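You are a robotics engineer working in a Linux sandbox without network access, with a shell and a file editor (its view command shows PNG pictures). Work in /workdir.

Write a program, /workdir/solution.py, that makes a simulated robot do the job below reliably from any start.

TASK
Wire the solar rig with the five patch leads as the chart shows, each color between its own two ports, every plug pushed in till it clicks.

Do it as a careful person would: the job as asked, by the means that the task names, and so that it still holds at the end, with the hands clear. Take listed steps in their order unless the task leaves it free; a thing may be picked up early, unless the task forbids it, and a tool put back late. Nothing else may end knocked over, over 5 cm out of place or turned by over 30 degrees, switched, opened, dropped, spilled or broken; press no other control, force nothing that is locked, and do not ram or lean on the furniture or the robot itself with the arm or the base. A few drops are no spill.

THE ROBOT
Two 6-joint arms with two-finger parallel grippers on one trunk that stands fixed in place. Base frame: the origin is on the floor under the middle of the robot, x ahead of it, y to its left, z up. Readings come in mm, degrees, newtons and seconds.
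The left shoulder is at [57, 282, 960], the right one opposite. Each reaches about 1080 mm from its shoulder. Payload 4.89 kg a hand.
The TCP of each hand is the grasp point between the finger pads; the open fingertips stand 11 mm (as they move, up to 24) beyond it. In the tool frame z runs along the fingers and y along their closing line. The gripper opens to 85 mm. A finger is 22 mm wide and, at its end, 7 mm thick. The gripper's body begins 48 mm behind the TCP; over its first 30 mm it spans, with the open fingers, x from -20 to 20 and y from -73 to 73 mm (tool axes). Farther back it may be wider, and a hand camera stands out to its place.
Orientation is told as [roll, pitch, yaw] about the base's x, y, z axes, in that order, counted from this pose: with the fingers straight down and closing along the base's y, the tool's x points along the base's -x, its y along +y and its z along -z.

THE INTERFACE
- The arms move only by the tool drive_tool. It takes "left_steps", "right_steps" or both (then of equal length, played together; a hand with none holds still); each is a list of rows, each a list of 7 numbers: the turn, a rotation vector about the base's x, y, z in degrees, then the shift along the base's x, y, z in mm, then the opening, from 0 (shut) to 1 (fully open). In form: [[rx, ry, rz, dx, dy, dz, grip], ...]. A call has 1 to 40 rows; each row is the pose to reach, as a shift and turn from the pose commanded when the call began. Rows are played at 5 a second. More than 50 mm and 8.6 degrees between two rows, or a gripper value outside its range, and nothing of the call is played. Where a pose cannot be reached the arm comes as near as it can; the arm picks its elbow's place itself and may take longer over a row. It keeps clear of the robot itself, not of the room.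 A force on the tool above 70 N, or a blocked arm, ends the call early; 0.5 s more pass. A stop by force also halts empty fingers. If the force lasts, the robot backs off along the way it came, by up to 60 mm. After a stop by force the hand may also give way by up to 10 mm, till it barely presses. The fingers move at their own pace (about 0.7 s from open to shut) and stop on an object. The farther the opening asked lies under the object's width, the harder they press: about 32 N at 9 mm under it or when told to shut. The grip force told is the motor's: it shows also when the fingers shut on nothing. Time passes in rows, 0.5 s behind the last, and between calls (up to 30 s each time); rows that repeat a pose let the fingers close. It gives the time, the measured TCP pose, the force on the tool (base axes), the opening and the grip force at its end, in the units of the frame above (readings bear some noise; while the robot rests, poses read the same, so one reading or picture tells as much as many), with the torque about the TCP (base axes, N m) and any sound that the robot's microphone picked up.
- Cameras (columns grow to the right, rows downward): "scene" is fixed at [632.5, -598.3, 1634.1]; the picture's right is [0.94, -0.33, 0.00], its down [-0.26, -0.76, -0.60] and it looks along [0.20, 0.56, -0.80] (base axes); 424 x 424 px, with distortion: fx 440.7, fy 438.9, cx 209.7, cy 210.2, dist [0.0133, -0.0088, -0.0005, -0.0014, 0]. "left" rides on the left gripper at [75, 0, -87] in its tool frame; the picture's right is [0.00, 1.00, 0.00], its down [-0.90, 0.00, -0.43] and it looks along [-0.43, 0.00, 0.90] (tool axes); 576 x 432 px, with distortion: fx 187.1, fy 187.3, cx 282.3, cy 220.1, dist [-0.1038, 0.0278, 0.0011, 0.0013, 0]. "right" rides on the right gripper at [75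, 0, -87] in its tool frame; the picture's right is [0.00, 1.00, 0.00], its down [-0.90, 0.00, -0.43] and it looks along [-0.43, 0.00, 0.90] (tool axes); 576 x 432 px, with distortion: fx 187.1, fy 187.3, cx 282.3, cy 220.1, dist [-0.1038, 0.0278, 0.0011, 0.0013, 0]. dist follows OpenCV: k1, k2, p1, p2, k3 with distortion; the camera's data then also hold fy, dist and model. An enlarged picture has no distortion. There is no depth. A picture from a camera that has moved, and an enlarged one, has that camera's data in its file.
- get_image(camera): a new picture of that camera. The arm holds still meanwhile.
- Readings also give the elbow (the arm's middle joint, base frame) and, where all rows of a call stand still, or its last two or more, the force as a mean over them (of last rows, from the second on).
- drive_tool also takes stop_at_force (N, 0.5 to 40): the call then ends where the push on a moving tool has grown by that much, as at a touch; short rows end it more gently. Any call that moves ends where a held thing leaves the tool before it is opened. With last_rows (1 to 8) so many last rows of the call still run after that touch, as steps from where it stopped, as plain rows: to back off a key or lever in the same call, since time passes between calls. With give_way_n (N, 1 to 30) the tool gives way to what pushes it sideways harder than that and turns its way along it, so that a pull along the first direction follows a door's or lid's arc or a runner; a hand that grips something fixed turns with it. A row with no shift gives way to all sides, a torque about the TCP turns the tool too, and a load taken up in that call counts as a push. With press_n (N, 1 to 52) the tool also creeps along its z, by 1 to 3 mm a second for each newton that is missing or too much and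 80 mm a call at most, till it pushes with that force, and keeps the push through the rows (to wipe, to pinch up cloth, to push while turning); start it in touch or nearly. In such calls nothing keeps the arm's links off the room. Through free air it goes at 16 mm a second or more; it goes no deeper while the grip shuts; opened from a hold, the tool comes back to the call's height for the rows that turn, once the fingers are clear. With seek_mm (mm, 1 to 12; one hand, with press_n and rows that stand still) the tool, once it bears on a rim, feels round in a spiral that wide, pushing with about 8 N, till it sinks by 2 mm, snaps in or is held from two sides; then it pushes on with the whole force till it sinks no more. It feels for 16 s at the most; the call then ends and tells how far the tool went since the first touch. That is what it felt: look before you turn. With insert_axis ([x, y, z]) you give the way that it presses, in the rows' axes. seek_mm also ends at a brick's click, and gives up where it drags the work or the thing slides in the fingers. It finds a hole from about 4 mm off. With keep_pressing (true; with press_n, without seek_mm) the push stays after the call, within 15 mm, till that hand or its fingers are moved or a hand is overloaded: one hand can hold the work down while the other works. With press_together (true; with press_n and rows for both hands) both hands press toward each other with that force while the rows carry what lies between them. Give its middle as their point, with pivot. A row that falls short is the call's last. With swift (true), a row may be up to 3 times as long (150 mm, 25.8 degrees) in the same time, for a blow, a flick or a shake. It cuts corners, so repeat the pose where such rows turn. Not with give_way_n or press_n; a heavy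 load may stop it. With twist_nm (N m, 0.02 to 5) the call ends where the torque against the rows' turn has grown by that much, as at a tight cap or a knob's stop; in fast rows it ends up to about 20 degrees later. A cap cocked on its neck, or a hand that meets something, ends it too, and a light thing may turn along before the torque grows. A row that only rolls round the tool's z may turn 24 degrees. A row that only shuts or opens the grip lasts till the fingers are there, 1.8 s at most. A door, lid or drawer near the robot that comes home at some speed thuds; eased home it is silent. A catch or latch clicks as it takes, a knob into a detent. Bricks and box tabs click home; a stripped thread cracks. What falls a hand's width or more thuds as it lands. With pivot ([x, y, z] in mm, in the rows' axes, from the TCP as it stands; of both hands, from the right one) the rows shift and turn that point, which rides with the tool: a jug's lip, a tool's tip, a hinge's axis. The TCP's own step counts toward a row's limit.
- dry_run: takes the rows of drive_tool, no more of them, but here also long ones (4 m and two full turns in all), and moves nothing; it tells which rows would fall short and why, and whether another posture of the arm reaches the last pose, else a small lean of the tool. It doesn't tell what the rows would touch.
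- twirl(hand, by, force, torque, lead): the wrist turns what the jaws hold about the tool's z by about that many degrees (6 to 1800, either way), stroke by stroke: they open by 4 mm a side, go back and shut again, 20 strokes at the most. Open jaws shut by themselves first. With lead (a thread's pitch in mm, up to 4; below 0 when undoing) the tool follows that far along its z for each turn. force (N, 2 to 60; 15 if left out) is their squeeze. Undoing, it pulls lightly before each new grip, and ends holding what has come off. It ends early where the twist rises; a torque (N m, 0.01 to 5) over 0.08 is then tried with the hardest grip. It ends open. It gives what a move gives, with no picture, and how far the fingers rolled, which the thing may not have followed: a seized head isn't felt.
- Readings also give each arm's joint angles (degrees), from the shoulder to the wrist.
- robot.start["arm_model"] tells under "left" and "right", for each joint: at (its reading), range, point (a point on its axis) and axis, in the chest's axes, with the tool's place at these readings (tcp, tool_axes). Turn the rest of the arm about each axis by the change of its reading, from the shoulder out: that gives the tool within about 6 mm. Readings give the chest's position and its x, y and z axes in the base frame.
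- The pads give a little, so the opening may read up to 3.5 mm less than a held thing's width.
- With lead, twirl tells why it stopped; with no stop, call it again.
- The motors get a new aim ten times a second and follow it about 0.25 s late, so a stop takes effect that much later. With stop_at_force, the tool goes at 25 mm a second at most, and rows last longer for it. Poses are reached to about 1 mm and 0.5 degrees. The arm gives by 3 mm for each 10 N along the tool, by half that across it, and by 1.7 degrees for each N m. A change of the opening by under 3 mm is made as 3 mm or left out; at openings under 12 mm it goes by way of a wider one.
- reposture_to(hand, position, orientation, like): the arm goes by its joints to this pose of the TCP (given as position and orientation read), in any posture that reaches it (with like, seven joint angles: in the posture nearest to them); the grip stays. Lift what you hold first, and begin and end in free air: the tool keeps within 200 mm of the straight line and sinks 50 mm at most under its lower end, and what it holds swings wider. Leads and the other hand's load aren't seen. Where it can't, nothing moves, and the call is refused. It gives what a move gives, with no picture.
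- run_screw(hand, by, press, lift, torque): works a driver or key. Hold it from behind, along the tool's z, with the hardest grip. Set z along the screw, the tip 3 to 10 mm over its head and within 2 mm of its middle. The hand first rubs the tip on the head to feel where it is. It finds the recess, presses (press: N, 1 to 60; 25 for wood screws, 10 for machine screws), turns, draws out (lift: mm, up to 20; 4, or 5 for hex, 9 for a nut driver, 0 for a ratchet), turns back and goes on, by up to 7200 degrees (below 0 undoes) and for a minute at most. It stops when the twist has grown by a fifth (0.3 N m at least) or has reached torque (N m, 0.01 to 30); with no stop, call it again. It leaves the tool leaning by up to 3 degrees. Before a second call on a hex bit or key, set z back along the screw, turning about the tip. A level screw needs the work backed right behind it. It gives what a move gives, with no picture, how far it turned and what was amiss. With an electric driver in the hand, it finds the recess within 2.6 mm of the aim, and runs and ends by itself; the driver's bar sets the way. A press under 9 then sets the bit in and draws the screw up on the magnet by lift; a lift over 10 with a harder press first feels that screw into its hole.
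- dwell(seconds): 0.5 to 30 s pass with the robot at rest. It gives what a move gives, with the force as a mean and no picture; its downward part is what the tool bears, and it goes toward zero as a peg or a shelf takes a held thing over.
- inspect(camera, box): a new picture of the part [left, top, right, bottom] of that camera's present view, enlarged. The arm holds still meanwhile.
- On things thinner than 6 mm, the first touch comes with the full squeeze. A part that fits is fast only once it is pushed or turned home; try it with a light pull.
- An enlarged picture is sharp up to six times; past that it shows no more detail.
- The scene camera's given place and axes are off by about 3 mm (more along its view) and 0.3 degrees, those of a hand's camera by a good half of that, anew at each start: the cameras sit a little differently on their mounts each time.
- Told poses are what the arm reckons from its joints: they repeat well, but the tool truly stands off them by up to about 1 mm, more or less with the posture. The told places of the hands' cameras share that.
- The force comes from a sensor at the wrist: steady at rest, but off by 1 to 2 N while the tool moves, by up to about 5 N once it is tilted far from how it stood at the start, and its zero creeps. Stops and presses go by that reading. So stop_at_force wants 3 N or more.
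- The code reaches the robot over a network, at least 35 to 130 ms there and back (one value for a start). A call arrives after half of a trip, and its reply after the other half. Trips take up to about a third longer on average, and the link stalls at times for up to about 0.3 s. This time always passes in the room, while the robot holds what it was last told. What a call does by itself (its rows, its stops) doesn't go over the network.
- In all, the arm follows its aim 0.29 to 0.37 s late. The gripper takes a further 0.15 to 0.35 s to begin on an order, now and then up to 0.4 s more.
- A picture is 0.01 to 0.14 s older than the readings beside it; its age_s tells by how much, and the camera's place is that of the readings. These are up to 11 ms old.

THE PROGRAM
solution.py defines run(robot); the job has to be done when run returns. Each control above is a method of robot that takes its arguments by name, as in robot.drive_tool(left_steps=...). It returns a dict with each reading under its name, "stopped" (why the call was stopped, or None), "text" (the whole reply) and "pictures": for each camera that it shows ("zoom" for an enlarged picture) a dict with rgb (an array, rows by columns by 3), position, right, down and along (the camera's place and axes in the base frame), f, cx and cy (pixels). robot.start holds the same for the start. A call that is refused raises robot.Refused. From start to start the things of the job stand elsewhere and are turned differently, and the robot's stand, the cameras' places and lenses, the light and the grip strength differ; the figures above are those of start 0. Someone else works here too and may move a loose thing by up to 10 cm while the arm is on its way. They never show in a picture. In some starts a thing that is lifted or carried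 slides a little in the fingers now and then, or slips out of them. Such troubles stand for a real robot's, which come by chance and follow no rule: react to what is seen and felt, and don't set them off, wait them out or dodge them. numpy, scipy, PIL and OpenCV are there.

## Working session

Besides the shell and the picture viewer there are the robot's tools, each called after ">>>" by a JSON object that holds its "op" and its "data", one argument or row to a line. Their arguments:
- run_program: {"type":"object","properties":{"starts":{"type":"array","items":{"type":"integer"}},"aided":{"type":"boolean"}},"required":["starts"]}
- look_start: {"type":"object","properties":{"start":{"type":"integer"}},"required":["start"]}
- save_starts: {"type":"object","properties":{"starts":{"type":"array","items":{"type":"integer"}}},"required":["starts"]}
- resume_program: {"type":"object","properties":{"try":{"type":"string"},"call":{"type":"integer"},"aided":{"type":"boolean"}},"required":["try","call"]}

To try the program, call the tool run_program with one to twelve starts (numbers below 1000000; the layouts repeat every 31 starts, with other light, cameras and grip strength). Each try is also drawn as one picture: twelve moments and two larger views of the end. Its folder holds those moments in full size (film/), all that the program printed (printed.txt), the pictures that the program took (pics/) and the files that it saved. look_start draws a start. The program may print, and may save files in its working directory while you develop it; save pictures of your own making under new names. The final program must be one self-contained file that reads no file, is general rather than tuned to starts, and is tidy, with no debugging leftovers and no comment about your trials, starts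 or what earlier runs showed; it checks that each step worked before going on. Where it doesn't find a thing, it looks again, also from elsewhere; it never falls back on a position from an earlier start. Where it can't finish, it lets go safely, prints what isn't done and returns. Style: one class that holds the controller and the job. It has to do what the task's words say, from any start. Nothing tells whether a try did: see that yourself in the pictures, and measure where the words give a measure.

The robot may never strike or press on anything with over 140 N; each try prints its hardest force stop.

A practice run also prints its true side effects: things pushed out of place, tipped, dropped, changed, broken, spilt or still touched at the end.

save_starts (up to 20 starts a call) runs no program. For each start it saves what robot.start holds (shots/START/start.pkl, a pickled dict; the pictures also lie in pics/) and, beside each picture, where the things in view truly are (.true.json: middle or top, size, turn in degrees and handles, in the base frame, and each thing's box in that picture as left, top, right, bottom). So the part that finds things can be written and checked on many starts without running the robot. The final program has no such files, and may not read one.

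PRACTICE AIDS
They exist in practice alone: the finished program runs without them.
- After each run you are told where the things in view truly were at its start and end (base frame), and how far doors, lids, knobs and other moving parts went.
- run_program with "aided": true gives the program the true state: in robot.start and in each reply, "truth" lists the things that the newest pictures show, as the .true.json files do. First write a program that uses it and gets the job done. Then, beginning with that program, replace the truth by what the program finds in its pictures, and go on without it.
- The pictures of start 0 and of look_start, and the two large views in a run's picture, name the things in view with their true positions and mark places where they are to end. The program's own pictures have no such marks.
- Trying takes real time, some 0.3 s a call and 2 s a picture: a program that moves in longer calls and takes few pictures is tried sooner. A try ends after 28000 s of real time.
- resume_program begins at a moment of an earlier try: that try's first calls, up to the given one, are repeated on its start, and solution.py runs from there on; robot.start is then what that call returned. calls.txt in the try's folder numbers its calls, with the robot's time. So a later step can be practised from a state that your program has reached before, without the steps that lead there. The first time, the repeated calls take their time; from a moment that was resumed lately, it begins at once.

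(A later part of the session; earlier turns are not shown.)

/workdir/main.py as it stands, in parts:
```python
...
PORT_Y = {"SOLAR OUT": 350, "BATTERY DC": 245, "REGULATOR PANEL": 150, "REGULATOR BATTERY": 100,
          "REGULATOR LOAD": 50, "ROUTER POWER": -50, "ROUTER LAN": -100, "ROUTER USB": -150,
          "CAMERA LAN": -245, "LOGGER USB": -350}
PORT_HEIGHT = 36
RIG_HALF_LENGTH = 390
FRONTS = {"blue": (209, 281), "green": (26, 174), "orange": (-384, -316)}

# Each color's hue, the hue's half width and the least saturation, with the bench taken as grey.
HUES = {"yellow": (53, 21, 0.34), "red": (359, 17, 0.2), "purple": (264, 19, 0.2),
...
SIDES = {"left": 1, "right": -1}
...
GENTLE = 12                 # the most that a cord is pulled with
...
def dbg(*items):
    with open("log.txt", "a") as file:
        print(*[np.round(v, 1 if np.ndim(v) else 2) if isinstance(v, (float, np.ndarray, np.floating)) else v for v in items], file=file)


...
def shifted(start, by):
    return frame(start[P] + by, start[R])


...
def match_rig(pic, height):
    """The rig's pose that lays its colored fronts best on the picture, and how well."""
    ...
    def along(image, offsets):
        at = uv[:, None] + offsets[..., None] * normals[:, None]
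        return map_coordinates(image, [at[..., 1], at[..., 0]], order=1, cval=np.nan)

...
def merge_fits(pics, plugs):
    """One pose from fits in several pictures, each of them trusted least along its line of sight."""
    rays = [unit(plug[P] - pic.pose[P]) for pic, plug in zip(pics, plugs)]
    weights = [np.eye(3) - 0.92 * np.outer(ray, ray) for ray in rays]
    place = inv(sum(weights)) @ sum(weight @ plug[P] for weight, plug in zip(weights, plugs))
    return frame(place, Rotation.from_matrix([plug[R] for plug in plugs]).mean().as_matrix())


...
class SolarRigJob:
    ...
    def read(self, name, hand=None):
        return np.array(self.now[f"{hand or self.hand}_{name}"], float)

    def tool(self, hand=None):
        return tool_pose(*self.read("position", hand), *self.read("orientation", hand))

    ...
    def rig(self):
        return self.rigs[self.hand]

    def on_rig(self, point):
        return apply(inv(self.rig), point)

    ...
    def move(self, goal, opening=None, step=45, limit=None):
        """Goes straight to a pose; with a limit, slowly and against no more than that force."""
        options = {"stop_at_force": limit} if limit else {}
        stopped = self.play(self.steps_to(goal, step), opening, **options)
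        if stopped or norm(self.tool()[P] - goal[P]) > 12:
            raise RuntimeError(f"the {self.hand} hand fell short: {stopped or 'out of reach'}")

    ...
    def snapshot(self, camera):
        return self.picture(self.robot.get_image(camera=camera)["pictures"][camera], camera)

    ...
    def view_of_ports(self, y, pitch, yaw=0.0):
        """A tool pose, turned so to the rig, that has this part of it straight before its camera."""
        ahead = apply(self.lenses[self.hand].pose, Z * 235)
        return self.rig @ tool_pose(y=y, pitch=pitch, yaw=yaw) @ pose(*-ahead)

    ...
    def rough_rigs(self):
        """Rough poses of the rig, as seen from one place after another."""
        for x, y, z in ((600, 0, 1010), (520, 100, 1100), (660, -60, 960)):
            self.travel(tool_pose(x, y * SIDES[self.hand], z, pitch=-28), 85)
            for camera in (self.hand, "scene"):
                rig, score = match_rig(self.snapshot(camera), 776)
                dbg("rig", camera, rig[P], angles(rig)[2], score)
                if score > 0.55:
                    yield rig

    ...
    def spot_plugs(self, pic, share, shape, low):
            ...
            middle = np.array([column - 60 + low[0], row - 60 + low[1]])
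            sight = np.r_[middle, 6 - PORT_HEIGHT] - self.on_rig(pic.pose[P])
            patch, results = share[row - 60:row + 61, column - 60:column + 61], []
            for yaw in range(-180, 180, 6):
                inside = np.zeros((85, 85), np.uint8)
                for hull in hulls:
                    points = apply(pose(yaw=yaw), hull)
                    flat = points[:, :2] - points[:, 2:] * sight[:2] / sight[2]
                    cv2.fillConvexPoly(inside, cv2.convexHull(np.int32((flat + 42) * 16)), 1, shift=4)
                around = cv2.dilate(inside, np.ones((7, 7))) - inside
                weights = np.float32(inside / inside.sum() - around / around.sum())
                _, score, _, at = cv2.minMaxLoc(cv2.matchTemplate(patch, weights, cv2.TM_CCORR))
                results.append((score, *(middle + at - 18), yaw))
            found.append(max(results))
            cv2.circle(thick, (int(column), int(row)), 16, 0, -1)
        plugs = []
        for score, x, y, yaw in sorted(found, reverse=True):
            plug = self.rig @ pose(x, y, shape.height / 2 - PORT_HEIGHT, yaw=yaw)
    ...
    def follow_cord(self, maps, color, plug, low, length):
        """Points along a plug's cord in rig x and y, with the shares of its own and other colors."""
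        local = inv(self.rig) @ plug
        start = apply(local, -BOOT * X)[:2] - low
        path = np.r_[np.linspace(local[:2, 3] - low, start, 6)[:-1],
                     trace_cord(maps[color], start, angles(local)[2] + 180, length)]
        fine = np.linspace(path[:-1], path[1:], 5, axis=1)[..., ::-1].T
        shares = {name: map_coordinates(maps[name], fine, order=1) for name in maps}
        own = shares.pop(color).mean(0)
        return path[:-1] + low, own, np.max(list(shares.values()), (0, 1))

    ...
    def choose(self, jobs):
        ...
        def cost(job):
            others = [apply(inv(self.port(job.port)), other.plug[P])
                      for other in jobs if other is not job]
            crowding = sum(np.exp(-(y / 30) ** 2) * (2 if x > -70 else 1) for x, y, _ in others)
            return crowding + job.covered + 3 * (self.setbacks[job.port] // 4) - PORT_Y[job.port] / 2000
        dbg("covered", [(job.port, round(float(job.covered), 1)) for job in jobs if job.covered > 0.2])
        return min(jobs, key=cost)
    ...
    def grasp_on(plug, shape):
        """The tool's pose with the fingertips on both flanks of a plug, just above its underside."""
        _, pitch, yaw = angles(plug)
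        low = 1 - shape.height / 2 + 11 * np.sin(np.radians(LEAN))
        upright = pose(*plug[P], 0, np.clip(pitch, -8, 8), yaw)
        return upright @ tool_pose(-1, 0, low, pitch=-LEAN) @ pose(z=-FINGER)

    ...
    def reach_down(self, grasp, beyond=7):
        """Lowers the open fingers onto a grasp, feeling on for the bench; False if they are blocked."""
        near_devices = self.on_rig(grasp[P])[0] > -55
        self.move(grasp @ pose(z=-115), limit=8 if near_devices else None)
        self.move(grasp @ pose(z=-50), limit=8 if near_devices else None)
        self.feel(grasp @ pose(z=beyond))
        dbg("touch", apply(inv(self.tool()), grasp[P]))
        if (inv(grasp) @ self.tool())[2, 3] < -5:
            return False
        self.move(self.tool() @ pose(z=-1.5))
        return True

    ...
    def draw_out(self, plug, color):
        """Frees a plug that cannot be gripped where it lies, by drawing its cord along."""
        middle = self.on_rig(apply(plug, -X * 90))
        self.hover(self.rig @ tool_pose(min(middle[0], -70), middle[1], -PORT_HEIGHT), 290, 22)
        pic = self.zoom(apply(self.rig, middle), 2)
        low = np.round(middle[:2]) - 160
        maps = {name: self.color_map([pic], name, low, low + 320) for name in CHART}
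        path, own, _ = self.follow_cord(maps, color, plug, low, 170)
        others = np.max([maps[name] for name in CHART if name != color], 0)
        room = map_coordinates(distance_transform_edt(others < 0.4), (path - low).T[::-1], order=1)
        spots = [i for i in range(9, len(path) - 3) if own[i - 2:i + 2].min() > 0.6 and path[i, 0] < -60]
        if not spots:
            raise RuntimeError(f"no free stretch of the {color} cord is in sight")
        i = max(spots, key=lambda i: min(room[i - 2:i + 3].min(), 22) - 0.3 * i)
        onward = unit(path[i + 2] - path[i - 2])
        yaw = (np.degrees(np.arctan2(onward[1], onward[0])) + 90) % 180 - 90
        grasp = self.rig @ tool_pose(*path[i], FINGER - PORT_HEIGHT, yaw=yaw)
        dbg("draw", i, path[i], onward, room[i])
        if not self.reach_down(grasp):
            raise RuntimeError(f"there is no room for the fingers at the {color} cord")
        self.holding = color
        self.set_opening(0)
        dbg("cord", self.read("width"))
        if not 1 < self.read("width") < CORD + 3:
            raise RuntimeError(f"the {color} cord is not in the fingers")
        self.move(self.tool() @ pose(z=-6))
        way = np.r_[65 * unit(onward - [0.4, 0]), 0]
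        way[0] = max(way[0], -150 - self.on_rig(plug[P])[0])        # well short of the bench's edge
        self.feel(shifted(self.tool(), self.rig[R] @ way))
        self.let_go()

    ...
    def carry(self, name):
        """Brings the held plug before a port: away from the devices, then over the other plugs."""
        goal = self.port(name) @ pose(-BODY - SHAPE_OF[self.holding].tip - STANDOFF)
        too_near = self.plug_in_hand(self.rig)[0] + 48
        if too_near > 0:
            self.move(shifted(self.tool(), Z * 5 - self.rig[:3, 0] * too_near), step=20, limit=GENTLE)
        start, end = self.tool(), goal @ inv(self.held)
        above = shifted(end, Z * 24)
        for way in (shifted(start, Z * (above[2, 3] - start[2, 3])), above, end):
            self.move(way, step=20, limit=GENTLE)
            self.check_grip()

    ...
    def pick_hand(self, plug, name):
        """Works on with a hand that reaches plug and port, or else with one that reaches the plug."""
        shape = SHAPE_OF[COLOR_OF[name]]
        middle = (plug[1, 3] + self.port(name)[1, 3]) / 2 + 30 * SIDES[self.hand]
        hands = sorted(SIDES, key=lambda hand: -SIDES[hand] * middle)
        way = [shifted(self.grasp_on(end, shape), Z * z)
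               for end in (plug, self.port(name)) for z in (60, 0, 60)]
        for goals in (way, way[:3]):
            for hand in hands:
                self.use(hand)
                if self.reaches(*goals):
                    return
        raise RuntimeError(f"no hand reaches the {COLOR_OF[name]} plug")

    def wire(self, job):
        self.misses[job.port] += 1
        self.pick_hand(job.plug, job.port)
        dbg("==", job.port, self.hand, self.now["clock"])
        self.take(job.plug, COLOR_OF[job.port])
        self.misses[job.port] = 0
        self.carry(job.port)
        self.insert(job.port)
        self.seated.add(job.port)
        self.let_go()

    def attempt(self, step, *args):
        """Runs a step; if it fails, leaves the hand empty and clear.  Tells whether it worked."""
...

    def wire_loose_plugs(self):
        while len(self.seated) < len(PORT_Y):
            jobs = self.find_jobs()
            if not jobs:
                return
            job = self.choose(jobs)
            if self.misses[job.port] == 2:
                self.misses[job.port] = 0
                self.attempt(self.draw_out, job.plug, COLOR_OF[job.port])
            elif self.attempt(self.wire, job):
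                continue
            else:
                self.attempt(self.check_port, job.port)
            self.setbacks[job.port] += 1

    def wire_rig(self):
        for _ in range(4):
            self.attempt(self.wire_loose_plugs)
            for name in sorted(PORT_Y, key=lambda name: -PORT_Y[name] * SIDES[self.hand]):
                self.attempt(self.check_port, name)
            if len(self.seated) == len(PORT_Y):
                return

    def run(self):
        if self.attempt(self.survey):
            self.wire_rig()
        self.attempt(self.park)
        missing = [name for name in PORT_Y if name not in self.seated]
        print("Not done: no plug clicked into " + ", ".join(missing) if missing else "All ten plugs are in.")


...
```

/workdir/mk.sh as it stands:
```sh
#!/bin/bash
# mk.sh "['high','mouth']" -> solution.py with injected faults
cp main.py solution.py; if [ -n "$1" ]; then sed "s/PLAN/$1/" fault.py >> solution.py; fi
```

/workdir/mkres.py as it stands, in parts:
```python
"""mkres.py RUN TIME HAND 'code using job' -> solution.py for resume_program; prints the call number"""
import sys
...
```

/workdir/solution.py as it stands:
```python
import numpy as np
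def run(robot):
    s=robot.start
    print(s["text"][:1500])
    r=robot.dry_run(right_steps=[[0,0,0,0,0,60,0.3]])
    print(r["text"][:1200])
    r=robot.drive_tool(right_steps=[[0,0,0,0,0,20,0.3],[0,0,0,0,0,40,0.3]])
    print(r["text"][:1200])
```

View /workdir/v/edge.png

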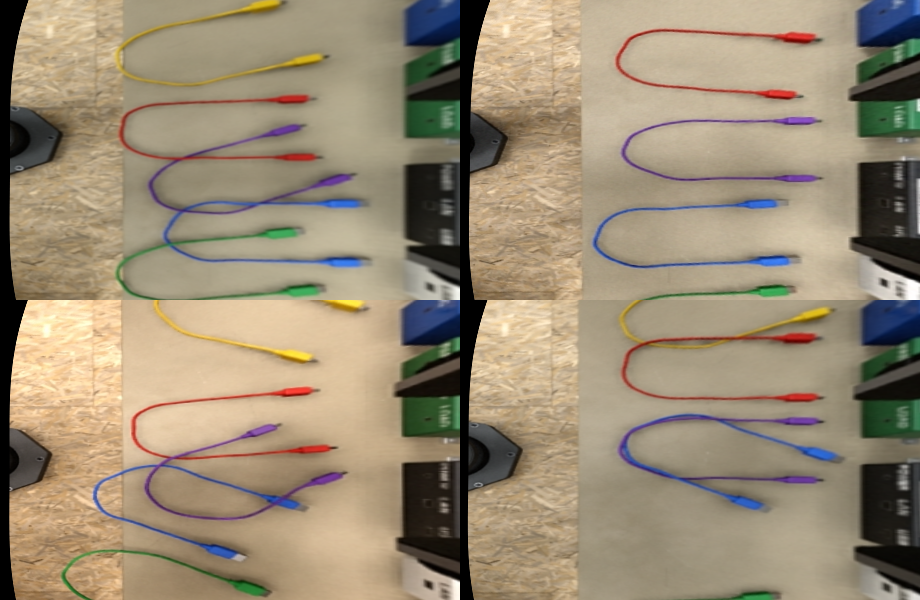

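```bash
cd /workdir && python3 - <<'E'
s=open('main.py').read()
def rep(a,b):
    global s
    assert s.count(a)==1,(s.count(a),a)
    s=s.replace(a,b)
rep('''    """One pose from fits in several pictures, each of them trusted least along its line of sight."""''',
    '''    """One pose from fits in several pictures, each trusted least along its line of sight."""''')
rep('''        """A tool pose, turned so to the rig, that has this part of it straight before its camera."""''',
    '''        """A tool pose, turned so to the rig, with this part of it straight before the camera."""''')
rep('''                    cv2.fillConvexPoly(inside, cv2.convexHull(np.int32((flat + 42) * 16)), 1, shift=4)
''','''                    polygon = cv2.convexHull(np.int32((flat + 42) * 16))
                    cv2.fillConvexPoly(inside, polygon, 1, shift=4)
''')
rep('''        """Points along a plug's cord in rig x and y, with the shares of its own and other colors."""''',
    '''        """Points along a plug's cord in rig x and y, with its own and other colors' shares."""''')
rep('''            return crowding + job.covered + 3 * (self.setbacks[job.port] // 4) - PORT_Y[job.port] / 2000
''','''            put_off = 3 * (self.setbacks[job.port] // 4)
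            return crowding + job.covered + put_off - PORT_Y[job.port] / 2000

''')
rep('''        """The tool's pose with the fingertips on both flanks of a plug, just above its underside."""''',
    '''        """The tool's pose with the fingertips on a plug's flanks, just above its underside."""''')
rep('''        """Lowers the open fingers onto a grasp, feeling on for the bench; False if they are blocked."""''',
    '''        """Lowers the open fingers onto a grasp, feeling on for the bench; False if blocked."""''')
rep('''        spots = [i for i in range(9, len(path) - 3) if own[i - 2:i + 2].min() > 0.6 and path[i, 0] < -60]
''','''        spots = [i for i in range(9, len(path) - 3)
                 if own[i - 2:i + 2].min() > 0.6 and 20 - BENCH_FRONT < path[i, 0] < -60]
''')
rep('''        way[0] = max(way[0], -150 - self.on_rig(plug[P])[0])        # well short of the bench's edge
''','''        way[0] = max(way[0], 130 - BENCH_FRONT - self.on_rig(plug[P])[0])
''')
rep('''        """Frees a plug that cannot be gripped where it lies, by drawing its cord along."""''',
    '''        """Frees a plug that cannot be gripped by drawing its cord along, well within the bench."""''')
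rep('''RIG_HALF_LENGTH = 390
''','''RIG_HALF_LENGTH = 390
BENCH_FRONT = 280           # from the ports to the bench's front edge
BENCH_HEIGHT = 740          # a first guess, refined by sighting the ports
''')
rep('''match_rig(self.snapshot(camera), 776)''','''match_rig(self.snapshot(camera), BENCH_HEIGHT + PORT_HEIGHT)''')
rep('''            self.move(shifted(self.tool(), Z * 5 - self.rig[:3, 0] * too_near), step=20, limit=GENTLE)
''','''            back = shifted(self.tool(), Z * 5 - self.rig[:3, 0] * too_near)
            self.move(back, step=20, limit=GENTLE)
''')
rep('''        """Works on with a hand that reaches plug and port, or else with one that reaches the plug."""''',
    '''        """Works on with a hand that reaches plug and port, or else at least the plug."""''')
rep('''        print("Not done: no plug clicked into " + ", ".join(missing) if missing else "All ten plugs are in.")
''','''        if missing:
            print("Not done: no plug clicked into " + ", ".join(missing))
        else:
            print("All ten plugs are in.")
''')
rep('''    def wire_rig(self):
        for _ in range(4):
            self.attempt(self.wire_loose_plugs)
            for name in sorted(PORT_Y, key=lambda name: -PORT_Y[name] * SIDES[self.hand]):
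                self.attempt(self.check_port, name)
            if len(self.seated) == len(PORT_Y):
                return
''','''    def wire_rig(self):
        """Wires and checks in turn, till a look at every port finds nothing to put right."""
        for _ in range(4):
            self.attempt(self.wire_loose_plugs)
            self.clicked = False
            for name in sorted(PORT_Y, key=lambda name: -PORT_Y[name] * SIDES[self.hand]):
                self.attempt(self.check_port, name)
            if len(self.seated) == len(PORT_Y) and not self.clicked:
                return
''')
rep('''    def wire(self, job):
''','''    def wire(self, job):
        """Takes one plug and plugs it in."""
''')
rep('''    def wire_loose_plugs(self):
''','''    def wire_loose_plugs(self):
        """Plugs in what lies on the bench, looking afresh before each plug."""
''')
open('main.py','w').write(s)
E
cat > fin.py <<'E'
import re
s=open('main.py').read()
s=re.sub(r'def dbg\(\*items\):\n.*\n.*\n\n\n','',s)
s=''.join(l for l in s.splitlines(True) if 'dbg(' not in l)
open('solution.py','w').write(s)
E
python3 fin.py; diff main.py solution.py | grep -v '^[0-9]' | grep -v 'dbg(' ; awk 'length>100 {print FNR": "length}' solution.py; python3 -m pyflakes solution.py 2>&1 | head; python3 -c "import ast;ast.parse(open('solution.py').read())"; grep -n "open(\|dbg\|truth" solution.py; wc -l solution.py
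```

```text
<     with open("log.txt", "a") as file:
<         print(*[np.round(v, 1 if np.ndim(v) else 2) if isinstance(v, (float, np.ndarray, np.floating)) else v for v in items], file=file)
< 
< 
python3.13: No module named pyflakes
942 solution.py
```

```bash
cd /workdir && ./mk.sh && python3 -c "print([ (s,s%31) for s in [1000,2001,3002,4003,5004,6005,7006,8007,9008,10009,11010,12011]])"
```

```text
[(1000, 8), (2001, 17), (3002, 26), (4003, 4), (5004, 13), (6005, 22), (7006, 0), (8007, 9), (9008, 18), (10009, 27), (11010, 5), (12011, 14)]
```

>>> {"op": "run_program", "data": {
  "starts": [1000,2001,3002,4003,5004,6005,7006,8007,9008,10009,11010,12011]
}}

```text
start 1000: the program ran to its end; ended at 496 s after 334 calls; force stops 0; side effects: none; picture: runs/025_start1000/film.png
truly, at the start (base frame, mm): yellow patch lead middle [609.0, 244.0, 743.0]; yellow patch plug middle [730.0, 264.0, 746.0], turned -108.0 degrees; yellow patch plug middle [694.0, 156.0, 746.0], turned -108.0 degrees; red patch lead middle [626.0, 39.0, 744.0]; red patch plug middle [736.0, 95.0, 746.0], turned -92.0 degrees; red patch plug middle [734.0, -20.0, 746.0], turned -90.0 degrees; purple patch lead middle [683.0, -44.0, 743.0]; purple patch plug middle [769.0, 42.0, 746.0], turned -73.0 degrees; purple patch plug middle [803.0, -67.0, 746.0], turned -73.0 degrees; blue patch lead middle [639.0, -194.0, 743.0]; blue patch plug middle [735.0, -116.0, 746.0], turned -78.0 degrees; blue patch plug middle [759.0, -228.0, 746.0], turned -78.0 degrees; green patch lead middle [740.0, -382.0, 743.0]; green patch plug middle [840.0, -311.0, 745.0], turned -82.0 degrees; green patch plug middle [855.0, -424.0, 745.0], turned -82.0 degrees; brass panel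 nut middle [534.0, 484.0, 765.0], turned -78.0 degrees
truly, at the end (base frame, mm): yellow patch lead middle [688.0, 231.0, 758.0]; yellow patch plug middle [765.0, 348.0, 776.0], turned -78.0 degrees; yellow patch plug middle [805.0, 152.0, 776.0], turned -79.0 degrees; red patch lead middle [698.0, 153.0, 758.0]; red patch plug middle [786.0, 245.0, 776.0], turned -78.0 degrees; red patch plug middle [815.0, 103.0, 776.0], turned -79.0 degrees; purple patch lead middle [731.0, -15.0, 759.0]; purple patch plug middle [825.0, 54.0, 776.0], turned -78.0 degrees; purple patch plug middle [846.0, -44.0, 776.0], turned -79.0 degrees; blue patch lead middle [767.0, -183.0, 758.0]; blue patch plug middle [857.0, -92.0, 776.0], turned -78.0 degrees; blue patch plug middle [886.0, -235.0, 777.0], turned -79.0 degrees; green patch lead middle [788.0, -260.0, 760.0]; green patch plug middle [865.0, -142.0, 776.0], turned -78.0 degrees; green patch plug middle [906.0, -338.0, 776.0], turned -79.0 degrees; brass panel nut middle [522.0, 543.0, 765.0], turned -78.0 degrees
All ten plugs are in.

start 2001: the program ran to its end; ended at 505 s after 338 calls; force stops 0; side effects: none; picture: runs/025_start2001/film.png
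truly, at the start (base frame, mm): yellow patch lead middle [564.0, 362.0, 743.0]; yellow patch plug middle [672.0, 420.0, 746.0], turned -90.0 degrees; yellow patch plug middle [673.0, 306.0, 746.0], turned -90.0 degrees; red patch lead middle [637.0, 199.0, 743.0]; red patch plug middle [733.0, 274.0, 746.0], turned -80.0 degrees; red patch plug middle [753.0, 162.0, 746.0], turned -80.0 degrees; purple patch lead middle [683.0, 44.0, 743.0]; purple patch plug middle [777.0, 122.0, 746.0], turned -78.0 degrees; purple patch plug middle [800.0, 10.0, 746.0], turned -78.0 degrees; blue patch lead middle [677.0, -65.0, 744.0]; blue patch plug middle [744.0, 41.0, 747.0], turned -61.0 degrees; blue patch plug middle [800.0, -61.0, 746.0], turned -61.0 degrees; green patch lead middle [664.0, -269.0, 742.0]; green patch plug middle [769.0, -205.0, 745.0], turned -86.0 degrees; green patch plug middle [776.0, -319.0, 745.0], turned -86.0 degrees; brass panel nut middle [534.0, 555.0, 765.0], turned -78.0 degrees
truly, at the end (base frame, mm): yellow patch lead middle [688.0, 301.0, 760.0]; yellow patch plug middle [765.0, 418.0, 776.0], turned -78.0 degrees; yellow patch plug middle [805.0, 223.0, 776.0], turned -79.0 degrees; red patch lead middle [699.0, 222.0, 757.0]; red patch plug middle [786.0, 316.0, 776.0], turned -78.0 degrees; red patch plug middle [815.0, 174.0, 776.0], turned -78.0 degrees; purple patch lead middle [731.0, 56.0, 759.0]; purple patch plug middle [825.0, 125.0, 776.0], turned -78.0 degrees; purple patch plug middle [846.0, 27.0, 776.0], turned -79.0 degrees; blue patch lead middle [767.0, -114.0, 758.0]; blue patch plug middle [857.0, -22.0, 776.0], turned -78.0 degrees; blue patch plug middle [887.0, -164.0, 776.0], turned -78.0 degrees; green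 patch lead middle [789.0, -189.0, 758.0]; green patch plug middle [865.0, -71.0, 776.0], turned -78.0 degrees; green patch plug middle [906.0, -267.0, 776.0], turned -78.0 degrees; brass panel nut middle [534.0, 555.0, 765.0], turned -78.0 degrees
All ten plugs are in.

start 3002: the program ran to its end; ended at 523 s after 348 calls; force stops 0; side effects: none; picture: runs/025_start3002/film.png
truly, at the start (base frame, mm): yellow patch lead middle [593.0, 337.0, 743.0]; yellow patch plug middle [640.0, 450.0, 746.0], turned -50.0 degrees; yellow patch plug middle [713.0, 362.0, 746.0], turned -51.0 degrees; red patch lead middle [614.0, 237.0, 744.0]; red patch plug middle [708.0, 315.0, 747.0], turned -79.0 degrees; red patch plug middle [733.0, 202.0, 746.0], turned -78.0 degrees; purple patch lead middle [646.0, 84.0, 745.0]; purple patch plug middle [742.0, 157.0, 747.0], turned -80.0 degrees; purple patch plug middle [764.0, 46.0, 746.0], turned -80.0 degrees; blue patch lead middle [648.0, 88.0, 744.0]; blue patch plug middle [774.0, 99.0, 746.0], turned -111.0 degrees; blue patch plug middle [724.0, -9.0, 747.0], turned -113.0 degrees; green patch lead middle [688.0, -278.0, 743.0]; green patch plug middle [770.0, -188.0, 745.0], turned -70.0 degrees; green patch plug middle [809.0, -295.0, 745.0], turned -70.0 degrees; black jack insert middle [616.0, 586.0, 758.0], turned -78.0 degrees
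truly, at the end (base frame, mm): yellow patch lead middle [653.0, 336.0, 760.0]; yellow patch plug middle [730.0, 454.0, 776.0], turned -78.0 degrees; yellow patch plug middle [770.0, 258.0, 776.0], turned -79.0 degrees; red patch lead middle [664.0, 257.0, 757.0]; red patch plug middle [751.0, 351.0, 776.0], turned -78.0 degrees; red patch plug middle [780.0, 209.0, 776.0], turned -78.0 degrees; purple patch lead middle [695.0, 91.0, 759.0]; purple patch plug middle [790.0, 160.0, 776.0], turned -78.0 degrees; purple patch plug middle [810.0, 62.0, 776.0], turned -79.0 degrees; blue patch lead middle [732.0, -80.0, 758.0]; blue patch plug middle [822.0, 13.0, 776.0], turned -78.0 degrees; blue patch plug middle [851.0, -128.0, 776.0], turned -79.0 degrees; green patch lead middle [753.0, -153.0, 758.0]; green patch plug middle [830.0, -36.0, 776.0], turned -78.0 degrees; green patch plug middle [870.0, -232.0, 776.0], turned -79.0 degrees; brass panel nut middle [499.0, 590.0, 765.0], turned -78.0 degrees
All ten plugs are in.

start 4003: the program ran to its end; ended at 484 s after 339 calls; force stops 0; side effects: none; picture: runs/025_start4003/film.png
truly, at the start (base frame, mm): yellow patch lead middle [607.0, 286.0, 743.0]; yellow patch plug middle [688.0, 378.0, 746.0], turned -69.0 degrees; yellow patch plug middle [729.0, 272.0, 746.0], turned -69.0 degrees; red patch lead middle [637.0, 158.0, 743.0]; red patch plug middle [750.0, 206.0, 746.0], turned -95.0 degrees; red patch plug middle [741.0, 92.0, 746.0], turned -95.0 degrees; purple patch lead middle [683.0, -26.0, 743.0]; purple patch plug middle [777.0, 51.0, 746.0], turned -78.0 degrees; purple patch plug middle [800.0, -60.0, 746.0], turned -78.0 degrees; blue patch lead middle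 [715.0, -183.0, 743.0]; blue patch plug middle [811.0, -105.0, 746.0], turned -78.0 degrees; blue patch plug middle [834.0, -217.0, 746.0], turned -78.0 degrees; green patch lead middle [713.0, -289.0, 744.0]; green patch plug middle [791.0, -194.0, 745.0], turned -67.0 degrees; green patch plug middle [835.0, -299.0, 745.0], turned -67.0 degrees; brass panel nut middle [534.0, 484.0, 765.0], turned -78.0 degrees
truly, at the end (base frame, mm): yellow patch lead middle [688.0, 231.0, 760.0]; yellow patch plug middle [765.0, 348.0, 776.0], turned -78.0 degrees; yellow patch plug middle [805.0, 152.0, 776.0], turned -79.0 degrees; red patch lead middle [699.0, 151.0, 758.0]; red patch plug middle [786.0, 245.0, 776.0], turned -78.0 degrees; red patch plug middle [815.0, 103.0, 776.0], turned -79.0 degrees; purple patch lead middle [731.0, -15.0, 759.0]; purple patch plug middle [825.0, 54.0, 776.0], turned -79.0 degrees; purple patch plug middle [846.0, -44.0, 776.0], turned -78.0 degrees; blue patch lead middle [767.0, -183.0, 758.0]; blue patch plug middle [857.0, -92.0, 776.0], turned -78.0 degrees; blue patch plug middle [886.0, -235.0, 776.0], turned -79.0 degrees; green patch lead middle [788.0, -260.0, 760.0]; green patch plug middle [865.0, -142.0, 776.0], turned -78.0 degrees; green patch plug middle [906.0, -338.0, 776.0], turned -79.0 degrees; brass panel nut middle [522.0, 543.0, 765.0], turned -78.0 degrees
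All ten plugs are in.

start 5004: the program ran to its end; ended at 498 s after 344 calls; force stops 0; side effects: none; picture: runs/025_start5004/film.png
truly, at the start (base frame, mm): yellow patch lead middle [546.0, 311.0, 743.0]; yellow patch plug middle [665.0, 337.0, 746.0], turned -105.0 degrees; yellow patch plug middle [635.0, 227.0, 746.0], turned -105.0 degrees; red patch lead middle [627.0, 89.0, 743.0]; red patch plug middle [701.0, 186.0, 746.0], turned -65.0 degrees; red patch plug middle [749.0, 82.0, 746.0], turned -65.0 degrees; purple patch lead middle [703.0, -74.0, 744.0]; purple patch plug middle [790.0, 12.0, 746.0], turned -73.0 degrees; purple patch plug middle [823.0, -97.0, 746.0], turned -73.0 degrees; blue patch lead middle [648.0, -147.0, 743.0]; blue patch plug middle [714.0, -42.0, 746.0], turned -59.0 degrees; blue patch plug middle [772.0, -140.0, 746.0], turned -59.0 degrees; green patch lead middle [715.0, -411.0, 743.0]; green patch plug middle [779.0, -307.0, 745.0], turned -60.0 degrees; green patch plug middle [837.0, -405.0, 745.0], turned -60.0 degrees; black jack insert middle [652.0, 480.0, 758.0], turned -78.0 degrees
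truly, at the end (base frame, mm): yellow patch lead middle [688.0, 231.0, 760.0]; yellow patch plug middle [765.0, 348.0, 776.0], turned -78.0 degrees; yellow patch plug middle [805.0, 152.0, 776.0], turned -79.0 degrees; red patch lead middle [699.0, 151.0, 758.0]; red patch plug middle [786.0, 245.0, 776.0], turned -78.0 degrees; red patch plug middle [816.0, 103.0, 776.0], turned -78.0 degrees; purple patch lead middle [746.0, -45.0, 761.0]; purple patch plug middle [825.0, 54.0, 776.0], turned -78.0 degrees; purple patch plug middle [846.0, -44.0, 776.0], turned -78.0 degrees; blue patch lead middle [767.0, -179.0, 758.0]; blue patch plug middle [857.0, -93.0, 776.0], turned -78.0 degrees; blue patch plug middle [886.0, -234.0, 776.0], turned -79.0 degrees; green patch lead middle [788.0, -258.0, 760.0]; green patch plug middle [865.0, -142.0, 776.0], turned -78.0 degrees; green patch plug middle [905.0, -338.0, 776.0], turned -79.0 degrees; brass panel nut middle [522.0, 543.0, 765.0], turned -78.0 degrees
All ten plugs are in.

start 6005: the program ran to its end; ended at 538 s after 366 calls; force stops 0; side effects: none; picture: runs/025_start6005/film.png
truly, at the start (base frame, mm): yellow patch lead middle [617.0, 389.0, 743.0]; yellow patch plug middle [736.0, 417.0, 746.0], turned -104.0 degrees; yellow patch plug middle [708.0, 307.0, 746.0], turned -104.0 degrees; red patch lead middle [640.0, 148.0, 743.0]; red patch plug middle [722.0, 239.0, 746.0], turned -70.0 degrees; red patch plug middle [761.0, 132.0, 746.0], turned -70.0 degrees; purple patch lead middle [674.0, 40.0, 748.0]; purple patch plug middle [704.0, 158.0, 746.0], turned -44.0 degrees; purple patch plug middle [785.0, 78.0, 746.0], turned -44.0 degrees; blue patch lead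 middle [631.0, 9.0, 743.0]; blue patch plug middle [754.0, 23.0, 746.0], turned -111.0 degrees; blue patch plug middle [714.0, -84.0, 746.0], turned -111.0 degrees; green patch lead middle [632.0, -161.0, 741.0]; green patch plug middle [754.0, -149.0, 745.0], turned -112.0 degrees; green patch plug middle [711.0, -254.0, 745.0], turned -112.0 degrees; brass panel nut middle [534.0, 626.0, 765.0], turned -78.0 degrees
truly, at the end (base frame, mm): yellow patch lead middle [689.0, 372.0, 757.0]; yellow patch plug middle [765.0, 489.0, 776.0], turned -78.0 degrees; yellow patch plug middle [805.0, 293.0, 776.0], turned -78.0 degrees; red patch lead middle [701.0, 288.0, 758.0]; red patch plug middle [786.0, 386.0, 776.0], turned -78.0 degrees; red patch plug middle [816.0, 244.0, 776.0], turned -78.0 degrees; purple patch lead middle [736.0, 154.0, 767.0]; purple patch plug middle [826.0, 196.0, 776.0], turned -79.0 degrees; purple patch plug middle [846.0, 98.0, 776.0], turned -79.0 degrees; blue patch lead middle [767.0, -41.0, 758.0]; blue patch plug middle [857.0, 49.0, 776.0], turned -79.0 degrees; blue patch plug middle [886.0, -93.0, 776.0], turned -79.0 degrees; green patch lead middle [788.0, -118.0, 761.0]; green patch plug middle [865.0, 0.0, 776.0], turned -78.0 degrees; green patch plug middle [905.0, -196.0, 776.0], turned -80.0 degrees; brass panel nut middle [534.0, 626.0, 765.0], turned -78.0 degrees
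Setback: the right hand fell short: stopped in row 10 (right hand): the held thing left the tool; the commanded pose is now the measured one
All ten plugs are in.

start 7006: the program ran to its end; ended at 500 s after 343 calls; force stops 0; side effects: none; picture: runs/025_start7006/film.png
truly, at the start (base frame, mm): yellow patch lead middle [652.0, 265.0, 743.0]; yellow patch plug middle [703.0, 377.0, 746.0], turned -52.0 degrees; yellow patch plug middle [772.0, 287.0, 746.0], turned -52.0 degrees; red patch lead middle [672.0, 118.0, 744.0]; red patch plug middle [791.0, 150.0, 746.0], turned -105.0 degrees; red patch plug middle [756.0, 14.0, 747.0], turned -118.0 degrees; purple patch lead middle [718.0, 9.0, 743.0]; purple patch plug middle [813.0, 87.0, 746.0], turned -79.0 degrees; purple patch plug middle [835.0, -25.0, 746.0], turned -78.0 degrees; blue patch lead middle [700.0, -164.0, 743.0]; blue patch plug middle [796.0, -85.0, 746.0], turned -78.0 degrees; blue patch plug middle [820.0, -196.0, 746.0], turned -78.0 degrees; green patch lead middle [759.0, -359.0, 743.0]; green patch plug middle [845.0, -272.0, 745.0], turned -72.0 degrees; green patch plug middle [880.0, -380.0, 745.0], turned -72.0 degrees; brass panel nut middle [570.0, 520.0, 765.0], turned -78.0 degrees
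truly, at the end (base frame, mm): yellow patch lead middle [724.0, 265.0, 758.0]; yellow patch plug middle [801.0, 383.0, 776.0], turned -78.0 degrees; yellow patch plug middle [841.0, 187.0, 776.0], turned -78.0 degrees; red patch lead middle [734.0, 189.0, 758.0]; red patch plug middle [822.0, 280.0, 776.0], turned -78.0 degrees; red patch plug middle [851.0, 138.0, 777.0], turned -78.0 degrees; purple patch lead middle [766.0, 20.0, 758.0]; purple patch plug middle [861.0, 89.0, 776.0], turned -78.0 degrees; purple patch plug middle [881.0, -9.0, 776.0], turned -78.0 degrees; blue patch lead middle [803.0, -148.0, 758.0]; blue patch plug middle [893.0, -57.0, 776.0], turned -79.0 degrees; blue patch plug middle [922.0, -199.0, 776.0], turned -78.0 degrees; green patch lead middle [824.0, -225.0, 760.0]; green patch plug middle [901.0, -107.0, 776.0], turned -78.0 degrees; green patch plug middle [941.0, -303.0, 776.0], turned -79.0 degrees; brass panel nut middle [558.0, 578.0, 765.0], turned -78.0 degrees
All ten plugs are in.

start 8007: the program ran to its end; ended at 511 s after 341 calls; force stops 0; side effects: none; picture: runs/025_start8007/film.png
truly, at the start (base frame, mm): yellow patch lead middle [572.0, 309.0, 743.0]; yellow patch plug middle [681.0, 364.0, 746.0], turned -91.0 degrees; yellow patch plug middle [680.0, 250.0, 746.0], turned -91.0 degrees; red patch lead middle [624.0, 148.0, 743.0]; red patch plug middle [734.0, 201.0, 746.0], turned -92.0 degrees; red patch plug middle [731.0, 88.0, 746.0], turned -92.0 degrees; purple patch lead middle [683.0, -50.0, 743.0]; purple patch plug middle [769.0, 37.0, 746.0], turned -73.0 degrees; purple patch plug middle [803.0, -72.0, 746.0], turned -73.0 degrees; blue patch lead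 middle [667.0, -216.0, 743.0]; blue patch plug middle [744.0, -119.0, 746.0], turned -66.0 degrees; blue patch plug middle [791.0, -223.0, 746.0], turned -66.0 degrees; green patch lead middle [670.0, -403.0, 742.0]; green patch plug middle [731.0, -297.0, 745.0], turned -58.0 degrees; green patch plug middle [792.0, -393.0, 745.0], turned -58.0 degrees; brass panel nut middle [534.0, 484.0, 765.0], turned -78.0 degrees
truly, at the end (base frame, mm): yellow patch lead middle [688.0, 231.0, 759.0]; yellow patch plug middle [765.0, 348.0, 776.0], turned -78.0 degrees; yellow patch plug middle [805.0, 152.0, 776.0], turned -79.0 degrees; red patch lead middle [699.0, 151.0, 757.0]; red patch plug middle [786.0, 245.0, 776.0], turned -78.0 degrees; red patch plug middle [815.0, 103.0, 776.0], turned -78.0 degrees; purple patch lead middle [731.0, -15.0, 759.0]; purple patch plug middle [825.0, 54.0, 776.0], turned -78.0 degrees; purple patch plug middle [846.0, -44.0, 776.0], turned -78.0 degrees; blue patch lead middle [767.0, -184.0, 758.0]; blue patch plug middle [857.0, -93.0, 776.0], turned -78.0 degrees; blue patch plug middle [886.0, -235.0, 776.0], turned -78.0 degrees; green patch lead middle [788.0, -260.0, 760.0]; green patch plug middle [865.0, -142.0, 776.0], turned -78.0 degrees; green patch plug middle [906.0, -338.0, 776.0], turned -79.0 degrees; brass panel nut middle [522.0, 543.0, 765.0], turned -78.0 degrees
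All ten plugs are in.

start 9008: the program ran to its end; ended at 513 s after 341 calls; force stops 0; side effects: none; picture: runs/025_start9008/film.png
truly, at the start (base frame, mm): yellow patch lead middle [593.0, 406.0, 743.0]; yellow patch plug middle [713.0, 429.0, 746.0], turned -107.0 degrees; yellow patch plug middle [680.0, 320.0, 746.0], turned -107.0 degrees; red patch lead middle [654.0, 200.0, 744.0]; red patch plug middle [737.0, 290.0, 746.0], turned -70.0 degrees; red patch plug middle [775.0, 183.0, 746.0], turned -70.0 degrees; purple patch lead middle [619.0, 126.0, 743.0]; purple patch plug middle [716.0, 201.0, 746.0], turned -80.0 degrees; purple patch plug middle [735.0, 88.0, 746.0], turned -80.0 degrees; blue patch lead middle [719.0, -125.0, 743.0]; blue patch plug middle [813.0, -44.0, 746.0], turned -76.0 degrees; blue patch plug middle [840.0, -154.0, 746.0], turned -76.0 degrees; green patch lead middle [706.0, -314.0, 743.0]; green patch plug middle [789.0, -224.0, 745.0], turned -71.0 degrees; green patch plug middle [827.0, -332.0, 745.0], turned -71.0 degrees; black jack insert middle [652.0, 550.0, 758.0], turned -78.0 degrees
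truly, at the end (base frame, mm): yellow patch lead middle [689.0, 301.0, 758.0]; yellow patch plug middle [765.0, 419.0, 776.0], turned -78.0 degrees; yellow patch plug middle [805.0, 223.0, 776.0], turned -79.0 degrees; red patch lead middle [711.0, 200.0, 759.0]; red patch plug middle [786.0, 316.0, 776.0], turned -78.0 degrees; red patch plug middle [816.0, 174.0, 776.0], turned -78.0 degrees; purple patch lead middle [731.0, 67.0, 758.0]; purple patch plug middle [826.0, 125.0, 776.0], turned -78.0 degrees; purple patch plug middle [846.0, 27.0, 776.0], turned -79.0 degrees; blue patch lead middle [767.0, -112.0, 758.0]; blue patch plug middle [857.0, -22.0, 776.0], turned -78.0 degrees; blue patch plug middle [886.0, -164.0, 776.0], turned -78.0 degrees; green patch lead middle [788.0, -189.0, 760.0]; green patch plug middle [865.0, -71.0, 776.0], turned -78.0 degrees; green patch plug middle [906.0, -267.0, 776.0], turned -79.0 degrees; brass panel nut middle [534.0, 555.0, 765.0], turned -78.0 degrees
All ten plugs are in.

start 10009: the program ran to its end; ended at 522 s after 346 calls; force stops 0; side effects: none; picture: runs/025_start10009/film.png
truly, at the start (base frame, mm): yellow patch lead middle [600.0, 181.0, 743.0]; yellow patch plug middle [695.0, 259.0, 746.0], turned -79.0 degrees; yellow patch plug middle [717.0, 147.0, 746.0], turned -79.0 degrees; red patch lead middle [646.0, 158.0, 744.0]; red patch plug middle [747.0, 227.0, 746.0], turned -83.0 degrees; red patch plug middle [760.0, 114.0, 746.0], turned -83.0 degrees; purple patch lead middle [683.0, -26.0, 743.0]; purple patch plug middle [777.0, 51.0, 746.0], turned -78.0 degrees; purple patch plug middle [800.0, -60.0, 746.0], turned -78.0 degrees; blue patch lead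 middle [654.0, -156.0, 743.0]; blue patch plug middle [771.0, -116.0, 746.0], turned -99.0 degrees; blue patch plug middle [754.0, -229.0, 746.0], turned -99.0 degrees; green patch lead middle [704.0, -398.0, 743.0]; green patch plug middle [777.0, -300.0, 745.0], turned -65.0 degrees; green patch plug middle [826.0, -403.0, 745.0], turned -65.0 degrees; brass panel nut middle [534.0, 484.0, 765.0], turned -78.0 degrees
truly, at the end (base frame, mm): yellow patch lead middle [689.0, 230.0, 758.0]; yellow patch plug middle [765.0, 348.0, 776.0], turned -78.0 degrees; yellow patch plug middle [805.0, 152.0, 776.0], turned -78.0 degrees; red patch lead middle [698.0, 153.0, 758.0]; red patch plug middle [786.0, 245.0, 776.0], turned -78.0 degrees; red patch plug middle [815.0, 103.0, 776.0], turned -79.0 degrees; purple patch lead middle [731.0, -16.0, 758.0]; purple patch plug middle [825.0, 54.0, 776.0], turned -78.0 degrees; purple patch plug middle [846.0, -44.0, 776.0], turned -78.0 degrees; blue patch lead middle [767.0, -183.0, 758.0]; blue patch plug middle [857.0, -93.0, 776.0], turned -79.0 degrees; blue patch plug middle [887.0, -235.0, 776.0], turned -78.0 degrees; green patch lead middle [788.0, -260.0, 761.0]; green patch plug middle [865.0, -142.0, 776.0], turned -78.0 degrees; green patch plug middle [906.0, -338.0, 776.0], turned -79.0 degrees; brass panel nut middle [522.0, 543.0, 765.0], turned -78.0 degrees
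All ten plugs are in.

start 11010: the program ran to its end; ended at 507 s after 346 calls; force stops 0; side effects: none; picture: runs/025_start11010/film.png
truly, at the start (base frame, mm): yellow patch lead middle [647.0, 255.0, 744.0]; yellow patch plug middle [713.0, 351.0, 746.0], turned -58.0 degrees; yellow patch plug middle [774.0, 255.0, 746.0], turned -58.0 degrees; red patch lead middle [633.0, 204.0, 743.0]; red patch plug middle [726.0, 287.0, 746.0], turned -95.0 degrees; red patch plug middle [715.0, 174.0, 746.0], turned -95.0 degrees; purple patch lead middle [596.0, 76.0, 743.0]; purple patch plug middle [648.0, 187.0, 747.0], turned -53.0 degrees; purple patch plug middle [716.0, 95.0, 746.0], turned -53.0 degrees; blue patch lead middle [714.0, -131.0, 743.0]; blue patch plug middle [812.0, -53.0, 746.0], turned -77.0 degrees; blue patch plug middle [833.0, -165.0, 746.0], turned -80.0 degrees; green patch lead middle [653.0, -166.0, 743.0]; green patch plug middle [760.0, -107.0, 746.0], turned -88.0 degrees; green patch plug middle [761.0, -221.0, 745.0], turned -90.0 degrees; brass panel nut middle [534.0, 555.0, 765.0], turned -78.0 degrees
truly, at the end (base frame, mm): yellow patch lead middle [688.0, 307.0, 757.0]; yellow patch plug middle [765.0, 418.0, 776.0], turned -78.0 degrees; yellow patch plug middle [805.0, 223.0, 776.0], turned -79.0 degrees; red patch lead middle [726.0, 195.0, 761.0]; red patch plug middle [786.0, 316.0, 776.0], turned -78.0 degrees; red patch plug middle [815.0, 174.0, 776.0], turned -79.0 degrees; purple patch lead middle [732.0, 53.0, 757.0]; purple patch plug middle [825.0, 125.0, 776.0], turned -78.0 degrees; purple patch plug middle [845.0, 27.0, 776.0], turned -78.0 degrees; blue patch lead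 middle [767.0, -112.0, 758.0]; blue patch plug middle [857.0, -22.0, 776.0], turned -78.0 degrees; blue patch plug middle [886.0, -164.0, 776.0], turned -79.0 degrees; green patch lead middle [788.0, -189.0, 760.0]; green patch plug middle [865.0, -71.0, 776.0], turned -78.0 degrees; green patch plug middle [906.0, -267.0, 776.0], turned -79.0 degrees; brass panel nut middle [534.0, 555.0, 765.0], turned -78.0 degrees
All ten plugs are in.

start 12011: the program ran to its end; ended at 496 s after 340 calls; force stops 0; side effects: none; picture: runs/025_start12011/film.png
truly, at the start (base frame, mm): yellow patch lead middle [648.0, 281.0, 743.0]; yellow patch plug middle [753.0, 343.0, 746.0], turned -87.0 degrees; yellow patch plug middle [759.0, 230.0, 746.0], turned -87.0 degrees; red patch lead middle [654.0, 73.0, 743.0]; red patch plug middle [743.0, 158.0, 746.0], turned -74.0 degrees; red patch plug middle [774.0, 48.0, 746.0], turned -74.0 degrees; purple patch lead middle [722.0, -90.0, 743.0]; purple patch plug middle [808.0, -3.0, 746.0], turned -73.0 degrees; purple patch plug middle [842.0, -111.0, 746.0], turned -72.0 degrees; blue patch lead middle [639.0, -168.0, 741.0]; blue patch plug middle [719.0, -77.0, 747.0], turned -68.0 degrees; blue patch plug middle [764.0, -181.0, 746.0], turned -69.0 degrees; green patch lead middle [738.0, -458.0, 743.0]; green patch plug middle [772.0, -341.0, 745.0], turned -44.0 degrees; green patch plug middle [854.0, -420.0, 745.0], turned -44.0 degrees; brass panel nut middle [570.0, 449.0, 765.0], turned -78.0 degrees
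truly, at the end (base frame, mm): yellow patch lead middle [723.0, 195.0, 759.0]; yellow patch plug middle [801.0, 312.0, 776.0], turned -78.0 degrees; yellow patch plug middle [841.0, 117.0, 776.0], turned -79.0 degrees; red patch lead middle [734.0, 115.0, 757.0]; red patch plug middle [822.0, 210.0, 776.0], turned -78.0 degrees; red patch plug middle [851.0, 68.0, 776.0], turned -78.0 degrees; purple patch lead middle [766.0, -51.0, 758.0]; purple patch plug middle [861.0, 19.0, 776.0], turned -79.0 degrees; purple patch plug middle [881.0, -79.0, 776.0], turned -78.0 degrees; blue patch lead middle [803.0, -221.0, 758.0]; blue patch plug middle [893.0, -128.0, 776.0], turned -78.0 degrees; blue patch plug middle [922.0, -270.0, 776.0], turned -79.0 degrees; green patch lead middle [824.0, -295.0, 760.0]; green patch plug middle [901.0, -177.0, 776.0], turned -78.0 degrees; green patch plug middle [941.0, -373.0, 776.0], turned -79.0 degrees; brass panel nut middle [546.0, 567.0, 765.0], turned -78.0 degrees
All ten plugs are in.
```

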